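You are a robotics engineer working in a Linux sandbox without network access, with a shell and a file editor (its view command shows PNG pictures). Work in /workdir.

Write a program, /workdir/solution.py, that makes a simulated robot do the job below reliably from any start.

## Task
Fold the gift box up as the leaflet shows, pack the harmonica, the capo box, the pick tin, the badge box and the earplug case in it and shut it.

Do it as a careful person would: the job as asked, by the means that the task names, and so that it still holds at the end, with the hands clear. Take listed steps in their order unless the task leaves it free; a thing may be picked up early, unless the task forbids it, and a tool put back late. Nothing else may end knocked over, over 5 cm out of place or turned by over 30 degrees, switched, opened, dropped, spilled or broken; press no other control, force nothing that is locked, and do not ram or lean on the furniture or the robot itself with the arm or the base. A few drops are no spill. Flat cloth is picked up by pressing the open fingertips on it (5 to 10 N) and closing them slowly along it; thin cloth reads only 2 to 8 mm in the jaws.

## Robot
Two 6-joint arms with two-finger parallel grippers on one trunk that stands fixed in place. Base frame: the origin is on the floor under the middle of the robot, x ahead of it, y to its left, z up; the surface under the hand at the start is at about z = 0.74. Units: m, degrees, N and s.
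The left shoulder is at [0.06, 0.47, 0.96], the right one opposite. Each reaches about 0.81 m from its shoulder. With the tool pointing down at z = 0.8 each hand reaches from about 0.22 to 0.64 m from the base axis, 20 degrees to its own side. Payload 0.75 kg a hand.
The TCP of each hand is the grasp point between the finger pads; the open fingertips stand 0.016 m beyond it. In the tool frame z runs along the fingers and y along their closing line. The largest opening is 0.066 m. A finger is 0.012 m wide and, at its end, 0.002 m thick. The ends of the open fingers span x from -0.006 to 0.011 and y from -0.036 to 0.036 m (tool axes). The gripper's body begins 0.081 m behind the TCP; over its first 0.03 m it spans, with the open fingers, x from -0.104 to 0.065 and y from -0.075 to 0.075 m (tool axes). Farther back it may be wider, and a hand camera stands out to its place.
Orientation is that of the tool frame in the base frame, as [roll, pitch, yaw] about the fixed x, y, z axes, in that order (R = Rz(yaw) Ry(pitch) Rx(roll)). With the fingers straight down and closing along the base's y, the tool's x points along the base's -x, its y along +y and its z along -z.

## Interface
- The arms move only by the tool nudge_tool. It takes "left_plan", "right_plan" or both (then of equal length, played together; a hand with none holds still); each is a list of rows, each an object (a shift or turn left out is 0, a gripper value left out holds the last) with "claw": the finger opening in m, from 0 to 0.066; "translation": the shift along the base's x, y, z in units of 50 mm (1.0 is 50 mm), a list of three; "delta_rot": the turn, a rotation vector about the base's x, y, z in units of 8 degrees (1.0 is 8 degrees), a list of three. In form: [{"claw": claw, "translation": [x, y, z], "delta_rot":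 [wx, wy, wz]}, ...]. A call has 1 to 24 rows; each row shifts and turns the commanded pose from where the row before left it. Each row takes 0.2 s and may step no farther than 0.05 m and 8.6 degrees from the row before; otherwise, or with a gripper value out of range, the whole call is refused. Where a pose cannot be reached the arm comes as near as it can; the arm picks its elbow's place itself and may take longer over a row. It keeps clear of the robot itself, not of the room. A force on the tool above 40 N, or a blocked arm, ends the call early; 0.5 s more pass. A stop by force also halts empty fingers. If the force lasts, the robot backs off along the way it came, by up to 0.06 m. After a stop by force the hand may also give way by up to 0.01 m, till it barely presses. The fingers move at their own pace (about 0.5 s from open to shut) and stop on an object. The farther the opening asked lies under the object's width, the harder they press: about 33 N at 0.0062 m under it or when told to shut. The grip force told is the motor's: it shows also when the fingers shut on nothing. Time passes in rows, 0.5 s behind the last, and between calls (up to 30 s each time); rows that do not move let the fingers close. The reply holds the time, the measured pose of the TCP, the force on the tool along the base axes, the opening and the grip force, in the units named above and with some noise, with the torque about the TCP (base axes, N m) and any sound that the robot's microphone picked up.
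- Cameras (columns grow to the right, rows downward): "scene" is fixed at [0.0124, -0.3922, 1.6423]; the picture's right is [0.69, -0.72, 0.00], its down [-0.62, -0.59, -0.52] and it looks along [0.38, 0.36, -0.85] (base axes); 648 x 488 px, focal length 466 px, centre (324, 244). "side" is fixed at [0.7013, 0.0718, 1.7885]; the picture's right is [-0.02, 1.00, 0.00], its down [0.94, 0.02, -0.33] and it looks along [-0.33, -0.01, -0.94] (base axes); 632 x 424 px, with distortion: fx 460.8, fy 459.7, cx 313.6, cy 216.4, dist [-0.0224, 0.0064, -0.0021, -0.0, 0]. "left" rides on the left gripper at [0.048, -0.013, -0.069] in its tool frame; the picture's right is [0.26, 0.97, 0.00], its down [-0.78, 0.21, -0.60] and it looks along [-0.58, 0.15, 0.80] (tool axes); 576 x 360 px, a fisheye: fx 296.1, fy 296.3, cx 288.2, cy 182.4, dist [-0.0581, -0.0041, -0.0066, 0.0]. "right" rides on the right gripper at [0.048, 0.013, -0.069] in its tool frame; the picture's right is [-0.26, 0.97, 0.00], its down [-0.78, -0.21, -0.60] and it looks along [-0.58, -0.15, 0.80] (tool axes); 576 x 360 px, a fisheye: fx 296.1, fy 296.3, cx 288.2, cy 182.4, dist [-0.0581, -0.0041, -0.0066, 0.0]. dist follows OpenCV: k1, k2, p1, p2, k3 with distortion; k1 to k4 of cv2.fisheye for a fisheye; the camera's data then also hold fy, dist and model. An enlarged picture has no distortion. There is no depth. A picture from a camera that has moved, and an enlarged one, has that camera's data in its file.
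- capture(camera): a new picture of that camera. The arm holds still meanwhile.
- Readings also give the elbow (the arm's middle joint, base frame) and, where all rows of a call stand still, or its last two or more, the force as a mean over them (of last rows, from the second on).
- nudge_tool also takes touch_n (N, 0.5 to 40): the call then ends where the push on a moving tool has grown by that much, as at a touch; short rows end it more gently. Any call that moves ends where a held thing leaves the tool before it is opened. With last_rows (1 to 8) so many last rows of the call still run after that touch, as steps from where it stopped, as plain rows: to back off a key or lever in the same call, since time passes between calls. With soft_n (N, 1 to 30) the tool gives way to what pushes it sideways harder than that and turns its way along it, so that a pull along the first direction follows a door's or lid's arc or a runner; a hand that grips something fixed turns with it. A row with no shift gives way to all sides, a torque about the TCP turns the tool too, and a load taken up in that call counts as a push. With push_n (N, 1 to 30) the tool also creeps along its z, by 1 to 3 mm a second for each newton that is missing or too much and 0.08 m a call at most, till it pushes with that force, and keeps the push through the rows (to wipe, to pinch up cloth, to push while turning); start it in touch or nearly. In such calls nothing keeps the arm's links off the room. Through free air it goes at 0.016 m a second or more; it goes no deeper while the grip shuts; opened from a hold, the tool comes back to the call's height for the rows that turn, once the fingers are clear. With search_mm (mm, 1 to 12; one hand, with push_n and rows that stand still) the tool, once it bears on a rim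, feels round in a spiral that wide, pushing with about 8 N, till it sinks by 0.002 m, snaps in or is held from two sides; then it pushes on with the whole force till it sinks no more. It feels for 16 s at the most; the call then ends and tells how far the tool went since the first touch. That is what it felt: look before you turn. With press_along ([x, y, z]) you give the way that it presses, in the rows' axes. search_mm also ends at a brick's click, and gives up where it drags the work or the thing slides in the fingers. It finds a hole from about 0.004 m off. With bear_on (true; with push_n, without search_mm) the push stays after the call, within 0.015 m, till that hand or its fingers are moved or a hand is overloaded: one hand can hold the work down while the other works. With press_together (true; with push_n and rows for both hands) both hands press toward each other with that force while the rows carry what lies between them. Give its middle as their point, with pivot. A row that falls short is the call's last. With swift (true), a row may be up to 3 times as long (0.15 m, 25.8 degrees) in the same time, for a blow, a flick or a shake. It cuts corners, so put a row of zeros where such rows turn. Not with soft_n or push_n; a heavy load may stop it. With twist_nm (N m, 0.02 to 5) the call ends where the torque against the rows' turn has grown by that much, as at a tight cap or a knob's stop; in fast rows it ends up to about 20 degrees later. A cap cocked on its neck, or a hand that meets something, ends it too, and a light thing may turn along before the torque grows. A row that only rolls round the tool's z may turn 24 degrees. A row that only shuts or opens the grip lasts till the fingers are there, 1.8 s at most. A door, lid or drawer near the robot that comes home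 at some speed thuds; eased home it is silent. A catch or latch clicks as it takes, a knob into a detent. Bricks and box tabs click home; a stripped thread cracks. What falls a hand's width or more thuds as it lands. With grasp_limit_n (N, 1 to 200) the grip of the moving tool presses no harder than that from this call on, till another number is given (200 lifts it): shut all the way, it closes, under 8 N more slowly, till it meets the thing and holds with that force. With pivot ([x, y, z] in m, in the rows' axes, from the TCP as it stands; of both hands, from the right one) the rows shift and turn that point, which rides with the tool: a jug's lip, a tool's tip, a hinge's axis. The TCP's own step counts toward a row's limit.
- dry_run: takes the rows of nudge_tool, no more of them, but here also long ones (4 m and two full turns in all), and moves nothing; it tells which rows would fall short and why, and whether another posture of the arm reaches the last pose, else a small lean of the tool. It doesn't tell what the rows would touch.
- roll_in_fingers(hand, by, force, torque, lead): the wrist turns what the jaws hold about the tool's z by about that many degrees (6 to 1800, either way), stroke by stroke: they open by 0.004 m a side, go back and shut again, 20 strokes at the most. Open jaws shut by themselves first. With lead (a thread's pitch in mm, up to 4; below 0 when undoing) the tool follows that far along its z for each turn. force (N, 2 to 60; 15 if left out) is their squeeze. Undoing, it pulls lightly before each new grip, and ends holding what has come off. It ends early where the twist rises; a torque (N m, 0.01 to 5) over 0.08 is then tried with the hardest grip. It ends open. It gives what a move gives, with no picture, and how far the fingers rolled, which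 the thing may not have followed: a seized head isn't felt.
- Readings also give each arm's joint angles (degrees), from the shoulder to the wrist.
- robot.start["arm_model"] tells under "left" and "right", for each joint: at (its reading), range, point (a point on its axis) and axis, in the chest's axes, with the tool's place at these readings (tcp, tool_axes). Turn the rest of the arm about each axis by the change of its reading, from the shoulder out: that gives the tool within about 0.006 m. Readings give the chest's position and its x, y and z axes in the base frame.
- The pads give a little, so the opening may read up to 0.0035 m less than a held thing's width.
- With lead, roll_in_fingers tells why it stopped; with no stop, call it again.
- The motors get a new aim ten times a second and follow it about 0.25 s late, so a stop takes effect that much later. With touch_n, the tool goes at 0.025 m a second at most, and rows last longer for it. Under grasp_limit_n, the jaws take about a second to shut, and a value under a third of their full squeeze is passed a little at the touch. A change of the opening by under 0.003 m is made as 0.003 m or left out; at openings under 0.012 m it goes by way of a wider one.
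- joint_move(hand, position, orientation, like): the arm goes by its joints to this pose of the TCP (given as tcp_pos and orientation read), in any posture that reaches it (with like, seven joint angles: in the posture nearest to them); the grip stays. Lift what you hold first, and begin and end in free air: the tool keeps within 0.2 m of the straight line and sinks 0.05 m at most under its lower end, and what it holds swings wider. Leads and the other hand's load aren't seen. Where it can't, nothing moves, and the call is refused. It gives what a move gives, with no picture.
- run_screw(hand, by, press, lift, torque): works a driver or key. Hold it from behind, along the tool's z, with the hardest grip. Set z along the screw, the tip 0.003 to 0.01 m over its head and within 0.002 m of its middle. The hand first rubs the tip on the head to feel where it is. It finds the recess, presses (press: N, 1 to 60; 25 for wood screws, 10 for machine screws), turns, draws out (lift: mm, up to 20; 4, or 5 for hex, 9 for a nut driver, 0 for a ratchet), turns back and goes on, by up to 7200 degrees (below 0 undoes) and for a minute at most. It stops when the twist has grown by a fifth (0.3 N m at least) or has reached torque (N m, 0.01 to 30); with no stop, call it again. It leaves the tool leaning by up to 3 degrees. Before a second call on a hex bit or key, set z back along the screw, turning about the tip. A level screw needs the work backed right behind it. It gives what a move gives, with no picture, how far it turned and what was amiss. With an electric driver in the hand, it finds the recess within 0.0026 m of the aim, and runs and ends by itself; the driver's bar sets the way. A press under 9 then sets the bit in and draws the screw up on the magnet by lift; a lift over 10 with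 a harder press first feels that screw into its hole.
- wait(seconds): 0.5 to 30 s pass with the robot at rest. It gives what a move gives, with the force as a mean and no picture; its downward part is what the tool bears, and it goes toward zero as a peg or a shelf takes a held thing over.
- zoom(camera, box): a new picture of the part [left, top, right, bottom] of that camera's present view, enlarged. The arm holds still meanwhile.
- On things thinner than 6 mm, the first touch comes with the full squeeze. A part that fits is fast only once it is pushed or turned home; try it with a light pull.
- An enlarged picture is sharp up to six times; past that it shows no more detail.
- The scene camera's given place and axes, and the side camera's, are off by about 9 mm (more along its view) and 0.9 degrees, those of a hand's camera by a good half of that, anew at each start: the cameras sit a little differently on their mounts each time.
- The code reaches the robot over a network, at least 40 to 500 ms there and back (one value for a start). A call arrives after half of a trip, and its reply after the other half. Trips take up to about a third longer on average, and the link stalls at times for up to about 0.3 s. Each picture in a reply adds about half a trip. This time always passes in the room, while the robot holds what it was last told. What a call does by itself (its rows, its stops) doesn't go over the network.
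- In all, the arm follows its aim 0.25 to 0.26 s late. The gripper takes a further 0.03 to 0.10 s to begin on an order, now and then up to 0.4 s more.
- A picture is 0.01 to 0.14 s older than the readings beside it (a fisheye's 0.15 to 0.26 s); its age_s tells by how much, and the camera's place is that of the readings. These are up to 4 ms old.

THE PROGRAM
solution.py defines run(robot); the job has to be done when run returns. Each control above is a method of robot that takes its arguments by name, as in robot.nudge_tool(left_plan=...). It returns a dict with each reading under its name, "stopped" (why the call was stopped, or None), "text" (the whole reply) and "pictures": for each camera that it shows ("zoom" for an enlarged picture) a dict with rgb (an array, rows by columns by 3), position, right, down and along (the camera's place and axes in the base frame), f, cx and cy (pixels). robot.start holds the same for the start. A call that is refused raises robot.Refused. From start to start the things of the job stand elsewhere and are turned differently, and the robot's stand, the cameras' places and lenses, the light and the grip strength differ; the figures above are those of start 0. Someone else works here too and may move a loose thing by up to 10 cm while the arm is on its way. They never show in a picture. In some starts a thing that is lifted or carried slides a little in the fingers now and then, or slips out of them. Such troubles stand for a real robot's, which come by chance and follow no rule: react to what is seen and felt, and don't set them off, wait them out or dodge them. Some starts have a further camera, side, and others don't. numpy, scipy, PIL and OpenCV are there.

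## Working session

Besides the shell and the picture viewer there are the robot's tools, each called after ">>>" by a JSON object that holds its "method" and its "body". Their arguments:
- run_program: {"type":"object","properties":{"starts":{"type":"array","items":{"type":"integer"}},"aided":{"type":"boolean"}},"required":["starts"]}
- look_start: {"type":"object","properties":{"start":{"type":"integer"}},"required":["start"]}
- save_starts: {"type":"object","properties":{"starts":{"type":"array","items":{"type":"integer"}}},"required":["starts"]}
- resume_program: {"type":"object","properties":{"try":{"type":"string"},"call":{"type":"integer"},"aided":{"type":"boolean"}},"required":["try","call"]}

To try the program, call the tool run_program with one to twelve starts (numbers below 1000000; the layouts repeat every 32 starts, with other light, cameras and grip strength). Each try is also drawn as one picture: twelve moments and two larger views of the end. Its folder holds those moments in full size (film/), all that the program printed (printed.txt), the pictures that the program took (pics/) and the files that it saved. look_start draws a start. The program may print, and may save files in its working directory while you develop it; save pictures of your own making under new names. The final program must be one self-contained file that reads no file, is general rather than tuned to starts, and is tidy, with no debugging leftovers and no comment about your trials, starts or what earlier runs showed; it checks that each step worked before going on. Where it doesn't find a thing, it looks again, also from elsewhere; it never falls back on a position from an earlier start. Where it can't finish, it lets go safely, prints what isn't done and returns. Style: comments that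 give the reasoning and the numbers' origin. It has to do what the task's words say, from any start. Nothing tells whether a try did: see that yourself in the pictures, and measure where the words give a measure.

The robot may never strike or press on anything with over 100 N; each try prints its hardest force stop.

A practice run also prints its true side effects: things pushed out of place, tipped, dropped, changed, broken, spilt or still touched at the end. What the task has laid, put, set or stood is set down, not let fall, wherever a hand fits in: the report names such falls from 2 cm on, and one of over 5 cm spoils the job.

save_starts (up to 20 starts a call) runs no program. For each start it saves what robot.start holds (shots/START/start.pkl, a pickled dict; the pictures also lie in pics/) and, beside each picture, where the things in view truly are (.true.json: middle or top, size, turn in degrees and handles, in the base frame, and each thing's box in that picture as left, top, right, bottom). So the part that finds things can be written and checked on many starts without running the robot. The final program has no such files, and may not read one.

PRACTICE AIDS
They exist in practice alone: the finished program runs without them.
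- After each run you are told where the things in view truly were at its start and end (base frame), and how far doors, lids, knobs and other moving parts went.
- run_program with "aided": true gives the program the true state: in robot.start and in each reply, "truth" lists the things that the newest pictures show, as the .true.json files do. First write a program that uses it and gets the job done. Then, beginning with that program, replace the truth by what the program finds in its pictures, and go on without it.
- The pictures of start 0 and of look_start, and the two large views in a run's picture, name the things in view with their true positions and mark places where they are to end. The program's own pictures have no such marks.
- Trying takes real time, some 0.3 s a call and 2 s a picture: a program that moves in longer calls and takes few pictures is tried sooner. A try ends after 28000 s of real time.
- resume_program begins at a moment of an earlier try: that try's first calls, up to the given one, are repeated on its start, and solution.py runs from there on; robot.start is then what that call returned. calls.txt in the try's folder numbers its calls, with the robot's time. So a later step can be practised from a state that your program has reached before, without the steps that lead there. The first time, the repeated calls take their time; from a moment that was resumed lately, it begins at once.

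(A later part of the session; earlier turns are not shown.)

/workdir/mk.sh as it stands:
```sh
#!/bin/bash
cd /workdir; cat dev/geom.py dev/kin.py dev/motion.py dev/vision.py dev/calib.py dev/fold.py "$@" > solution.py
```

```bash
cd /workdir && ls && ls dev tmp && wc -l dev/*.py && cat t.sh && cat dev/motion.py
```

```text
dev
mk.sh
mont.py
pics
runs
shots
solution.py
start0
t.sh
tmp
dev:
base.py
calib.py
e1.py
e10.py
e11.py
e12.py
e13.py
e14.py
e15.py
e16.py
e2.py
e3.py
e4.py
e5.py
e6.py
e7.py
e8.py
e9.py
fold.py
geom.py
kin.py
mock.py
motion.py
shape.py
vision.py

tmp:
a.png
b.png
c.pkl
cal23.pkl
calfit.py
d.pkl
f00.png
f01.png
f02.png
f03.png
f04.png
f05.png
f06.png
f07.png
f08.png
f09.png
f10.png
f11.png
f12.png
f13.png
f14.png
f15.png
f16.png
f17.png
f18.png
f19.png
f20.png
f21.png
fing.py
fit.py
fitk.py
flatfit.py
la.py
lag.py
lag2.py
lb.py
lf.py
lg.py
log.pkl
m.png
m_scene.png
m_side.png
overbend.py
rect.png
rect.py
states.pkl
top.py
   37 dev/base.py
   62 dev/calib.py
   17 dev/e1.py
   20 dev/e10.py
    9 dev/e11.py
   14 dev/e12.py
   11 dev/e13.py
   18 dev/e14.py
    5 dev/e15.py
    8 dev/e16.py
   18 dev/e2.py
   22 dev/e3.py
   12 dev/e4.py
   16 dev/e5.py
   18 dev/e6.py
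   21 dev/e7.py
   17 dev/e8.py
   26 dev/e9.py
  128 dev/fold.py
   61 dev/geom.py
   26 dev/kin.py
   52 dev/mock.py
  114 dev/motion.py
   29 dev/shape.py
  123 dev/vision.py
  884 total
#!/bin/bash
cd /workdir; ./mk.sh dev/$1.py && python3 dev/mock.py ${2:-23} 2>&1 | grep -E "mock|Error|TROUBLE|Trouble|calls|line" | tail -${3:-14}
import pickle
np.set_printoptions(precision=2,suppress=True,linewidth=200)
LOG=[]; STATES={}; MOCK=False
DOWN=np.diag([-1.,1,-1]); TIP=0.016
QLO=np.array([-170,-100,4,-170,-100,-170.]); QHI=np.array([170,67,175,170,121,170.])
SAG=np.array([0,0.17,0.08,0.9,0.5,0]); PLAY=np.array([0.21,1.1,0.54,0.12,0.37,0.26])
GIVE=np.array([0.33,0.17,0.17,0.7,0.7,3.0])
class Trouble(Exception): pass
def tool(az,tilt,spin=0):
    return rv([0,0,az])@rv([0,-tilt,0])@DOWN@rv([0,0,spin])
def blend(A,B,t): return pose(A[:3,3]*(1-t)+B[:3,3]*t,rv(rvec(B[:3,:3]@A[:3,:3].T)*t)@A[:3,:3])
def apart(A,B): return np.linalg.norm(A[:3,3]-B[:3,3]),np.linalg.norm(rvec(B[:3,:3]@A[:3,:3].T))
class Arm:
    def __init__(s,h,r):
        s.h=h; s.zero=np.zeros(6); s.tool=pose([0,0,TIP]); s.read(r)
        s.qc=s.q-SAG*gravity(h,s.q); s.cmd=fk(h,s.qc); s.aim=s.q.copy(); s.way=np.zeros(6)
        s.lag=np.stack([np.zeros(6),SAG,-PLAY],1); s.cov=np.array([np.diag([.3,.3*g,.3*f])**2 for g,f in zip(SAG,PLAY)]); s.residue=(np.zeros(6),)*3; s.force=np.zeros(3); s.point=np.zeros(3)
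        s.mount=inv(s.now())@Cam(r['pictures'][h]).T if h in r['pictures'] else None
    def read(s,r):
        h=s.h; j=np.delete(r[h+'_joint angles'],2); s.H=pose(r[h+'_tcp_pos'],rpy(r[h+'_orientation']))
        q=ik(h,s.H,j); s.q=j if q is None or abs(q-j).max()>0.6 else q
        s.gap=r[h+'_finger_gap']; s.F=np.array(r[h+'_contact_force']); s.M=np.array(r.get(h+'_torque',[0,0,0]))
    def resync(s): s.cmd=s.H; s.qc=s.q.copy(); s.aim=s.q.copy(); s.force=np.zeros(3)
    def at(s,q): return fk(s.h,q+s.zero)@s.tool
    def now(s): return s.at(s.q)
    def goal(s): return s.at(s.aim)
    def joints(s,T,near=None):
        q=ik(s.h,T@inv(s.tool),None if near is None else near+s.zero)
        if q is None: return None
        q=q-s.zero
        return q if (q>QLO).all() and (q<QHI).all() else None
    def line(s,goals,step=0.03,turn=7):
        Q=[]; T=s.goal(); q=s.aim
        for G in goals:
            d,a=apart(T,G); n=max(1,int(np.ceil(max(d/step,a/turn)-1e-6)))
            for i in range(n):
                q=s.joints(blend(T,G,(i+1)/n),q)
                if q is None: raise Trouble(f'{s.h} hand cannot reach {G[:3,3]}')
                Q.append(q)
            T=G
        return Q
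    def swing(s,G,step=0.04):
        q=s.joints(G)
        if q is None: raise Trouble(f'{s.h} hand cannot reach {G[:3,3]}')
        P=[s.at(s.aim+(q-s.aim)*t) for t in np.linspace(0,1,9)]
        n=int(np.ceil(8*max(max(apart(a,b)[0]/step,apart(a,b)[1]/7.5) for a,b in zip(P,P[1:]))+1e-6)); n=max(n,int(abs(q-s.aim).max()/12)+1)
        return [s.aim+(q-s.aim)*(i+1)/n for i in range(n)]
    def feats(s,q): return np.stack([np.ones(6),gravity(s.h,q),s.way],1)
    def order(s,q,f):
        s.way=np.clip(s.way+(q-s.aim)/0.12,-1,1); s.aim=q
        if f[2]<-5: s.way[1]=1
        _,ax,pt=fk(s.h,q,True); load=(ax*np.cross(app(s.at(q),s.point)-pt,f)).sum(1)
        left,way,where=s.residue; near=np.exp(-((q-where)[:3]**2).sum()/15**2-((q-where)[3:]**2).sum()/50**2)
        return q-(s.lag*s.feats(q)).sum(1)-left*near*np.clip(way*s.way,0,1)+GIVE*load
    def learn(s):
        X=s.feats(s.q); e=s.q-s.qc-(s.lag*X).sum(1)
        for j in range(6):
            s.cov[j][0,0]+=0.01**2
            k=s.cov[j]@X[j]/(X[j]@s.cov[j]@X[j]+0.25**2); s.lag[j]+=k*e[j]; s.cov[j]-=np.outer(k,X[j]@s.cov[j])
        s.residue=s.q-s.qc-(s.lag*X).sum(1),s.way.copy(),s.q.copy()
class Rig:
    def __init__(s,robot):
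        s.robot=robot; s.n=0; s.last=robot.start; s.arm={h:Arm(h,robot.start) for h in ('left','right')}
        s.L,s.R=s.arm['left'],s.arm['right']; s.truth={}; s.note(robot.start)
    def mark(s):
        b=s.__dict__.get('box'); STATES[s.n]=pickle.dumps(dict(n=s.n,arms={h:a.__dict__ for h,a in s.arm.items()},truth=s.truth,T=b and b.T,ang=b and b.ang,more=s.__dict__.get('more',{})))
    def note(s,r):
        for t in r.get('truth',[]): s.truth[t['name']]=dict(t,n=s.n)
    def call(s,name,**kw):
        r=getattr(s.robot,name)(**kw); s.n+=1; s.note(r)
        if 'left_tcp_pos' in r:
            s.last=r
            for a in s.arm.values(): a.read(r)
        odd=[l for l in r['text'].split('\n') if l and not l.startswith(('left_','right_','time','chest','taken','left joints','right joints')) and 'times; it has' not in l]
        if odd or r.get('stopped'): print(s.n,'!!',[l[:110] for l in odd if 'stops so far' not in l])
        LOG.append((s.n,name,{h:(a.q,a.qc,a.aim,a.way,a.F,a.gap,a.now(),a.M,r.get('time')) for h,a in s.arm.items()},r.get('truth')))
        return r
    def play(s,paths,claw={},free=True,force={},**kw):
        s.mark(); n=max(len(Q) for Q in paths.values()); plans={a:[] for a in paths}
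        for i in range(n):
            nxt={}
            for a,Q in paths.items():
                t=(i+1)*len(Q)/n; k=int(np.ceil(t-1e-9))-1
                if i==0: a.first=a.aim; a.f0=a.force; a.force=np.array(force.get(a,a.force),float)
                prev=Q[k-1] if k else a.first
                a.qc=a.order(prev+(Q[k]-prev)*(t-k),a.f0+(a.force-a.f0)*(i+1)/n); nxt[a]=fk(a.h,a.qc)
            m=int(np.ceil(max(max(apart(a.cmd,T)[0]/0.049,apart(a.cmd,T)[1]/8.4,1e-3) for a,T in nxt.items())))
            for a,T in nxt.items():
                row={'translation':((T-a.cmd)[:3,3]/0.05/m).tolist(),'delta_rot':(rvec(T[:3,:3]@a.cmd[:3,:3].T)/8/m).tolist()}
                c=claw.get(a)
                if c is not None: row['claw']=float(c[i] if np.ndim(c) else c)
                plans[a]+=[row]*m; a.cmd=T
        n=len(next(iter(plans.values())))
        for i in range(0,n,24):
            r=s.call('nudge_tool',**{a.h+'_plan':p[i:i+24] for a,p in plans.items()},**kw)
            if r['stopped'] or 'out of reach' in r['text']:
                for a in paths: a.resync()
                raise Trouble(r['stopped'] or 'out of reach')
        if free:
            for a in paths:
                if not a.force.any(): a.learn()
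        return r
    def line(s,a,*goals,step=0.03,turn=7,claw=None,free=True,force=None,**kw): return s.play({a:a.line(goals,step,turn)},{a:claw},free,{} if force is None else {a:force},**kw)
    def push(s,a,f,rows=3): return s.play({a:[a.aim]*rows},free=False,force={a:f})
    def swing(s,a,G,claw=None): return s.play({a:a.swing(G)},{a:claw})
    def settle(s,a,tol=0.0015,tries=2):
        for i in range(tries):
            if apart(a.now(),a.goal())[0]<tol: break
            e=a.aim-a.q; a.way=np.where(abs(e)>0.15,np.sign(e),a.way); s.play({a:[a.aim]})
    def claw(s,a,w,limit=200): s.mark(); return s.call('nudge_tool',**{a.h+'_plan':[{'claw':w}]},grasp_limit_n=limit)
    def snap(s,name): return Cam(s.call('capture',camera=name)['pictures'][name])
    def zoom(s,name,box): return Cam(s.call('zoom',camera=name,box=[int(v) for v in box])['pictures']['zoom'])
    def show(s,a,tag=''):
        T=a.now(); print(s.n,tag,a.h,'tip',T[:3,3]*1e3,'err',(T-a.goal())[:3,3]*1e3,'dq',a.q-a.aim,'F',a.F,'gap',a.gap)
```

```bash
cd /workdir && cat dev/fold.py dev/calib.py dev/e16.py
```

```text
UP=np.array([0,0,1.])
def unit(v): v=np.asarray(v,float); return v/np.linalg.norm(v)
def cs(a): return np.cos(np.radians(a)),np.sin(np.radians(a))
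def rest_after(angle): return 0.6*(angle-15)
class Job:
    def __init__(s,g,box):
        s.g=g; s.box=box
        s.front,s.rear=(g.R,g.L) if box.T[1,1]>0 else (g.L,g.R)
    def vec(s,v): return s.box.T[:3,:3]@np.asarray(v,float)
    def pt(s,p): return s.box.T[:3,3]+s.vec(p)/1e3
    def local(s,p): return app(inv(s.box.T),p)*1e3
    def hand(s,p,z,top,finger=None,gap=0):
        z=unit(s.vec(z)); x=-s.vec(top); x=unit(x-z*(x@z)); y=np.cross(z,x)
        side=0 if finger is None else np.sign(y@s.vec(finger))
        return pose(s.pt(p)-side*y*gap/2e3,np.array([x,y,z]).T)
    def say(s,a,tag):
        g=s.g; b=g.truth.get('gift box',{}); e=a.now()[:3,3]-a.goal()[:3,3]
        print(g.n,tag,(e*1e3).round().astype(int),f'gap {a.gap*1e3:.1f}',b.get('centre'),b.get('yaw'),' '.join(f'{k}:{v:.0f}' for k,v in angles(g).items() if abs(v)>1))
    def route(s,a,T,height=0.12):
        here=a.goal(); z=TABLE+height
        def raised(T): return pose(UP*max(z-T[2,3],0))@T
        Q=a.line([raised(here)]) if here[2,3]<z-0.002 else []
        keep=a.aim
        try:
            if Q: a.aim=Q[-1]
            Q+=a.swing(raised(T)); a.aim=Q[-1]
            if T[2,3]<z-0.002: Q+=a.line([T])
        finally: a.aim=keep
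        return Q
    def go(s,a,T,claw=None,height=0.12):
        if claw is not None and abs(a.gap-claw)>0.002: s.g.claw(a,claw)
        s.g.play({a:s.route(a,T,height)})
    def hold(s,a,p,z,top,force=16):
        g=s.g; p=np.array(p,float); s.go(a,s.hand(p+[0,0,12],z,top),claw=0)
        g.line(a,s.hand(p+[0,0,2],z,top),step=0.005,free=False); a.point=np.zeros(3); g.push(a,-force*UP)
    def let_go(s,a,rise=0.03):
        s.g.line(a,pose(UP*rise)@a.goal(),step=0.01,force=[0,0,0],free=False)
    def crease(s,a,name,H,out,length,top,inset=6.5,tilt=0,most=45,names=(),enough=None):
        g=s.g; H=np.array(H,float); out=np.array(out,float); top=np.array(top,float); along=np.cross(UP,out); pin=H-out*inset+UP*2.5
        def at(lean,gap,z=0):
            c,n=cs(lean); d=out*n-UP*c; d=d*cs(tilt)[0]+along*cs(tilt)[1]
            y=out*c+UP*n; x=np.cross(y,d); x*=np.sign(x@top)
            return s.hand(pin+UP*(z+5*abs(cs(tilt)[1])),d,x,-out,gap)
        def move(*goals,claw=None,force=None,**kw):
            S=[]
            for lean,gap,step in goals:
                n=int(max(abs(lean-now[0])/step,abs(gap-now[1])/10))+1; S+=list(np.linspace(now,[lean,gap],n+1)[1:]); now[:]=lean,gap
            a.point=app(inv(at(lean,gap)),s.pt(pin)); Q=[a.aim]
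            for l,w in S: Q+=[a.joints(at(l,w),Q[-1])]
            if any(q is None for q in Q): raise Trouble('crease out of reach')
            g.play({a:Q[1:]},{a:claw},False,{} if force is None else {a:force},**kw)
        def lean_now(): y=a.now()[:3,1]; return np.degrees(np.arcsin(y[2]*np.sign(y@s.vec(out))))
        level=-1.9; now=[level,66]; N=14
        def grip(): return g.last[a.h+'_grasp_force']
        def strokes_():
            g.line(a,at(level,66,7),step=0.006); a.point=app(inv(a.goal()),s.pt(pin)); g.line(a,at(level,66),step=0.004,free=False)
            g.push(a,-N*UP); now[:]=level,66; s.say(a,f'down {lean_now():.1f}')
            for i in range(2):
                if abs(lean_now()-level)>0.35: move((now[0]+level-lean_now(),66,1)); s.say(a,f'level {lean_now():.1f}')
            for i in range(6):
                flat=s.box.ang[name]<8
                g.claw(a,0.04 if flat else 0,8); first=a.gap*1e3
                if MOCK: first=(58,50,45,3)[i]; g.claw(a,first/1e3)
                move((now[0],first,1)); second=a.gap*1e3
                if second>6: move((18,second,1.5 if flat else 3),(29 if flat else 45,second,2 if flat else 3))
                s.say(a,f'pinch {first:.1f} {second:.1f} lean')
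                if a.gap<0.0012 or flat and a.gap<0.043: return False
                if a.gap<0.02 and not enough:
                    if a.gap>0.005: move((15,3,5),force=-5*UP)
                    g.claw(a,0.003 if MOCK else 0,16); move((most,3,4),force=-8*UP); s.say(a,'clamp'); move((-10,3,6),force=-3*UP); s.box.ang[name]=70; return True
                s.box.ang[name]=11 if flat else 27 if i<2 else 38
                if a.gap<0.03: move((10,a.gap*1e3,5),force=-3*UP)
                else: g.push(a,-3*UP,2)
                move((level,66,5),claw=0.066)
                if enough and s.box.ang[name]>=enough: return True
                g.push(a,-N*UP,2)
        for attempt in range(4):
            s.go(a,at(level,66,28),claw=0.066); relocate(g,s.box,a,names=[*names,name][:len(names)+(attempt>0)])
            try: clamped=strokes_()
            except Trouble: clamped=False
            g.line(a,pose(UP*0.008)@a.goal(),step=0.003,force=[0,0,0],claw=min(a.gap+0.025,0.066) if 0.0012<a.gap<0.038 else None,free=False); s.let_go(a,0.07); s.say(a,'raised')
            if clamped: return
        raise Trouble(name+' will not come up')
    def flatten(s,a,sx):
        g=s.g; out=np.array([sx,0,0.])
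        def at(t,r=48,du=0):
            c,n=cs(t); return s.hand(out*(96.5+r*c+1.5*n+du)+[0,-15,1.5+r*n-1.5*c],(0,0.15,-1),(0,-1,0),out,66)
        s.go(a,at(90,du=32),claw=0.066)
        g.line(a,*[at(t) for t in np.r_[90:141:10]],step=0.008,free=False); s.say(a,'140')
        for t in (150,157,162,166,170,174):
            g.line(a,at(t),step=0.004,free=False); s.say(a,f'{t} {a.F.round()}')
            if np.linalg.norm(a.F)>35: break
        g.line(a,*[at(t) for t in (150,130,110,90)],at(90,du=16),step=0.012,free=False); s.let_go(a,0.03); s.say(a,'free'); s.box.ang['side'+'-+'[sx>0]]=79
    def toward(s,a,p,lean):
        """the tool's z, leaning back toward the arm's shoulder, in the box's axes"""
        d=p-s.local(SH[a.h]); d[2]=0; c,n=cs(lean); return unit(d)*n-UP*c
    def ear(s,a,end,sx,last=140,r=48,lean=12):
        """grips an ear low down and swings it round its crease; end -1 is the front"""
        g=s.g; side='side'+'-+'[sx>0]; name=('front','back')[end>0]+' ear'+'-+'[sx>0]
        def at(t,S=88,up=0):
            F=Box(np.eye(4),{side:S,name:t}).frames()[name]; p=app(F,np.array([sx*117,end*(73.3+r),1.5])/1e3)*1e3; n=F[:3,2]
            z=s.toward(a,p,lean); return s.hand(p+UP*up,z-n*(z@n),-sx*end*F[:3,1])
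        t=max(s.box.ang[name],-15); s.go(a,at(t),claw=0.066); g.claw(a,0.003 if MOCK else 0); s.say(a,'ear gripped')
        g.line(a,*[at(t) for t in np.arange(last,t,-7)[::-1]],turn=8,free=False); g.call('wait',seconds=8); s.say(a,'ear over')
        g.line(a,*[at(t) for t in np.linspace(last,105,4)],step=0.02,free=False); g.line(a,*[at(t) for t in (95,85,78)],step=0.02,claw=0.012,free=False); s.say(a,'ear back')
        g.claw(a,0.03); s.let_go(a,0.06); s.say(a,'ear free')
        s.box.ang[name]=76
    def roll(s,a,top):
        g=s.g; start=s.box.ang['inner']
        def tip(f,t,i,d=33):
            F=Box(np.eye(4),{'front':f,'top':t,'inner':i}).frames()['inner']; p=lambda d:app(F,[0,-0.1364-d/1e3,0])*1e3
            c,n=cs(70); return p(52)-(52-d)*np.array([0,-c,n]) if f+t+i<70 else p(d)
        def at(p,lean,gap): c,n=cs(lean); return s.hand(p,(0,n,-c),top,(0,c,n),gap)
        def go(K,gaps=None):
            Q=[a.aim]; W=[]
            for n,k in enumerate(K):
                p=tip(*k); lean=np.clip(np.degrees(np.arctan2(p[2]-30,p[1]+81)),0,45); back=-81-max(80-k[0],0)*2-(3 if lean>10 else 0) if lean>0 else -79
                gap=min((p[1]-back)/cs(lean)[0],66) if gaps is None else gaps[n]
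                Q.append(a.joints(at(p,lean,gap),Q[-1])); W.append(gap/1e3)
            g.play({a:Q[1:]},{a:W[:1]+W[:-1]},False); s.say(a,f'roll {k} {lean:.0f} {gap:.0f}')
        def steps(n,*K): return np.concatenate([np.linspace(p,q,n+1)[1:] for p,q in zip(K,K[1:])])
        p=tip(0,0,start); s.go(a,at(p+[0,-16,0],45,0),claw=0); g.line(a,at(p+[0,-3,0],45,0),step=0.007)
        go(steps(4,(0,0,start,33),(12,7,46,33),(35,11,55,33)),[0]*8)
        go([(35,11,55,33)]*9,[14,21,28,35,42,50,58,66,66])
        K=[(35,11,55,33),(50,12,57,33),(64,13,60,33),(74,15,65,33),(80,20,72,33),(83,26,82,34),(84,33,93,36),(85,42,106,39),(86,52,118,42),(88,60,119,42)]
        for p,q in zip(K,K[1:]): go(steps(4,p,q))
        g.line(a,s.hand((0,-73,16),(0,0,-1),top),claw=0.006,free=False); s.say(a,'pinched')
        g.line(a,s.hand((0,-73,7),(0,0,-1),top),step=0.003,free=False); s.say(a,'down')
SGN={'left':1,'right':-1}
def park(a): return pose([0.27,0.40*SGN[a.h],0.98],tool(-18*SGN[a.h],0))
def azim(a,p): return np.degrees(np.arctan2(p[1]-SH[a.h][1],p[0]-SH[a.h][0]))
def box_from_truth(g):
    t=g.truth['gift box']; return Box(pose([*t['centre'][:2],TABLE],rv([0,0,t['yaw']])))
def calibration(g,box):
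    shots=[]; pics={a:[] for a in g.arm.values()}
    g.play({a:a.swing(park(a)) for a in pics},{a:0.066 for a in pics})
    for a in pics:
        s=SGN[a.h]; mid=box.at(0,65)
        for dx,dy,z,lean,side,spin in ((-0.03,0.22,0.93,0,0,0),(-0.05,0.10,0.86,10,0,-70),(0.03,0.12,0.82,15,0,80),(-0.02,0.10,0.82,15,25,20),(-0.08,0.04,0.82,15,-25,-20),(-0.12,0.16,0.80,-8,0,10),(0.0,0.08,0.86,25,0,-120)):
            p=np.r_[mid[:2]+[dx,dy*s],z]; az=azim(a,p)
            for more in range(0,40,5):
                T=pose(p,rv([0,0,az])@rv([side*s,0,0])@tool(0,lean+more,spin*s))
                if a.joints(T) is not None: break
            g.swing(a,T); g.call('wait',seconds=0.5); cam=g.snap(a.h); pics[a].append(cam)
            a.given=inv(a.H)@cam.T
            f=camera_from_blank(cam,box,cam.T)
            if f: print(a.h,more,f[3],round(f[4],2),np.sqrt(np.diag(f[2])[:3])*1e3,(f[0]-cam.T)[:3,3]*1e3)
            if f and f[3]>50 and f[4]>0.8: shots.append((a,a.q,f[0],f[1],f[2]))
        g.swing(a,park(a))
    B,m,e,x=calibrate(shots,box,list(pics)); print(x[:4],x[4:15],x[15:]); print((e*([1e3]*3+[1]*3)).std(0))
    box.T=B
    for a in pics:
        M,x,good=camera_from_fingers(pics[a],a.gap,pose([-0.004,0,-TIP])@a.given); print('fingers',x*([1e3]*3+[1]*3),good)
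        a.zero=m[a][0]; a.mount=M; a.tool=m[a][1]@inv(M); print(a.tool[:3,3]*1e3,rvec(a.tool[:3,:3]))
    print('box',B[:3,3]*1e3,rvec(B[:3,:3]))
def checkpoint(g,name,**more):
    pickle.dump(dict(n=g.n,arms={h:a.__dict__ for h,a in g.arm.items()},truth=g.truth,**more),open(f'{name}.pkl','wb')); print('checkpoint',name,g.n)
def restore(robot,path,n=None):
    d=pickle.load(open(path,'rb'))
    if n is not None: d=pickle.loads(d[n])
    g=Rig(robot); g.box=Box(d['T'],d.get('ang')); g.more=d.get('more',{}); g.n=d['n']; g.truth=d['truth']
    g.cams={c:Cam(p) for c,p in pickle.load(open('/workdir/shots/%d/start.pkl'%(int(path.split('start')[1].split('/')[0])),'rb'))['pictures'].items()}
    for h,a in g.arm.items():
        a.__dict__.update(d['arms'][h])
        if type(robot).__name__=='Mock': robot.n0=g.n; robot.gap[h]=a.gap; robot.cmd[h]=a.cmd; robot.q[h]=a.q; robot.s[h]=a.q-SAG*gravity(h,a.q)
    return g,d
def angles(g): return {n[9:].replace('right ','+').replace('left ','-'):t['now'] for n,t in g.truth.items() if 'now' in t and t['n']==g.n}
def peek(g,p,size=0.3,name='scene'):
    cam=Cam(g.robot.start['pictures'][name]) if not hasattr(g,'cams') else g.cams[name]
    u=cam.project(p); r=max(size/2/np.linalg.norm(p-cam.T[:3,3])*cam.f[0],40); h,w=cam.rgb.shape[:2]
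    u=np.clip(u,[r,r*.7],[w-r,h-r*.7]); return g.zoom(name,[u[0]-r,u[1]-r*.7,u[0]+r,u[1]+r*.7])
def axes(z,y):
    z=np.array(z,float); z/=np.linalg.norm(z); y=np.array(y,float); y-=z*(y@z); y/=np.linalg.norm(y); return np.array([np.cross(y,z),y,z]).T
def put(p,R,at=(0,0,0)): return pose(np.asarray(p)-R@np.array(at),R)
def rep(g,a,tag):
    b=g.truth['gift box']; T=a.now()
    print(g.n,tag,'err',((T-a.goal())[:3,3]*1e3).round(1),b['centre'],b['yaw'],' '.join(f'{k}:{v:.0f}' for k,v in angles(g).items() if abs(v)>0.5))

def view(g,a):
    g.mark(); g.call('wait',seconds=0.5); a.force.any() or a.learn(); cam=g.snap(a.h); return cam,a.now()@a.mount
def relocate(g,box,*arms,names=(),**kw):
    if MOCK: return [view(g,a) for a in arms]
    b,x,sd,good,n=refit(box,[view(g,a) for a in arms],names,anchor=arms[0].now()[:3,3],**kw); t=g.truth.get('gift box')
    print(g.n,'relocate',x[:3].round(1),'sd',sd[:3].round(1),good,n,'off truth',(b.T[:2,3]*1e3-np.array(t['centre'][:2])*1e3).round(1),round(np.degrees(np.arctan2(-b.T[0,1],b.T[1,1]))-t['yaw'],1),{k:round(b.ang[k]) for k in names})
    if good>25: box.T=b.T; box.ang=b.ang
def session(robot,run_,n,body):
    g,d=restore(robot,f'/workdir/runs/{run_}/'+('states.pkl' if isinstance(n,int) else n+'.pkl'),n if isinstance(n,int) else None); j=Job(g,g.box)
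    try: body(g,j,g.box,j.front,j.rear)
    except Trouble as e: print('TROUBLE',e)
    finally: g.mark(); print('last call',g.n); pickle.dump(LOG,open('log.pkl','wb')); pickle.dump(STATES,open('states.pkl','wb'))
def body(g,j,box,F,B):
    box.ang.update({'side-':90,'side+':94,'front ear-':-25,'front ear+':-35,'back ear-':-25,'back ear+':-35})
    j.go(F,j.hand((0,-130,130),(0,0.0,-1),(0,1,0)),claw=0.066); relocate(g,box,F,names=['side-','side+','inner','front ear-','front ear+'])
    j.ear(F,-1,-1,145); j.ear(F,-1,1,145)
    j.let_go(B,0.02); j.hold(B,(0,50,0),(0,-0.6,-1),(1,0,0),20)
    j.go(F,j.hand((0,-170,110),(0,0.2,-1),(0,1,0)),claw=0.066); relocate(g,box,F,names=['inner'])
    j.roll(F,(1,0,0)); peek(g,j.pt((0,-60,20)),0.4)
def run(robot): session(robot,'043_start23',185,body)
```

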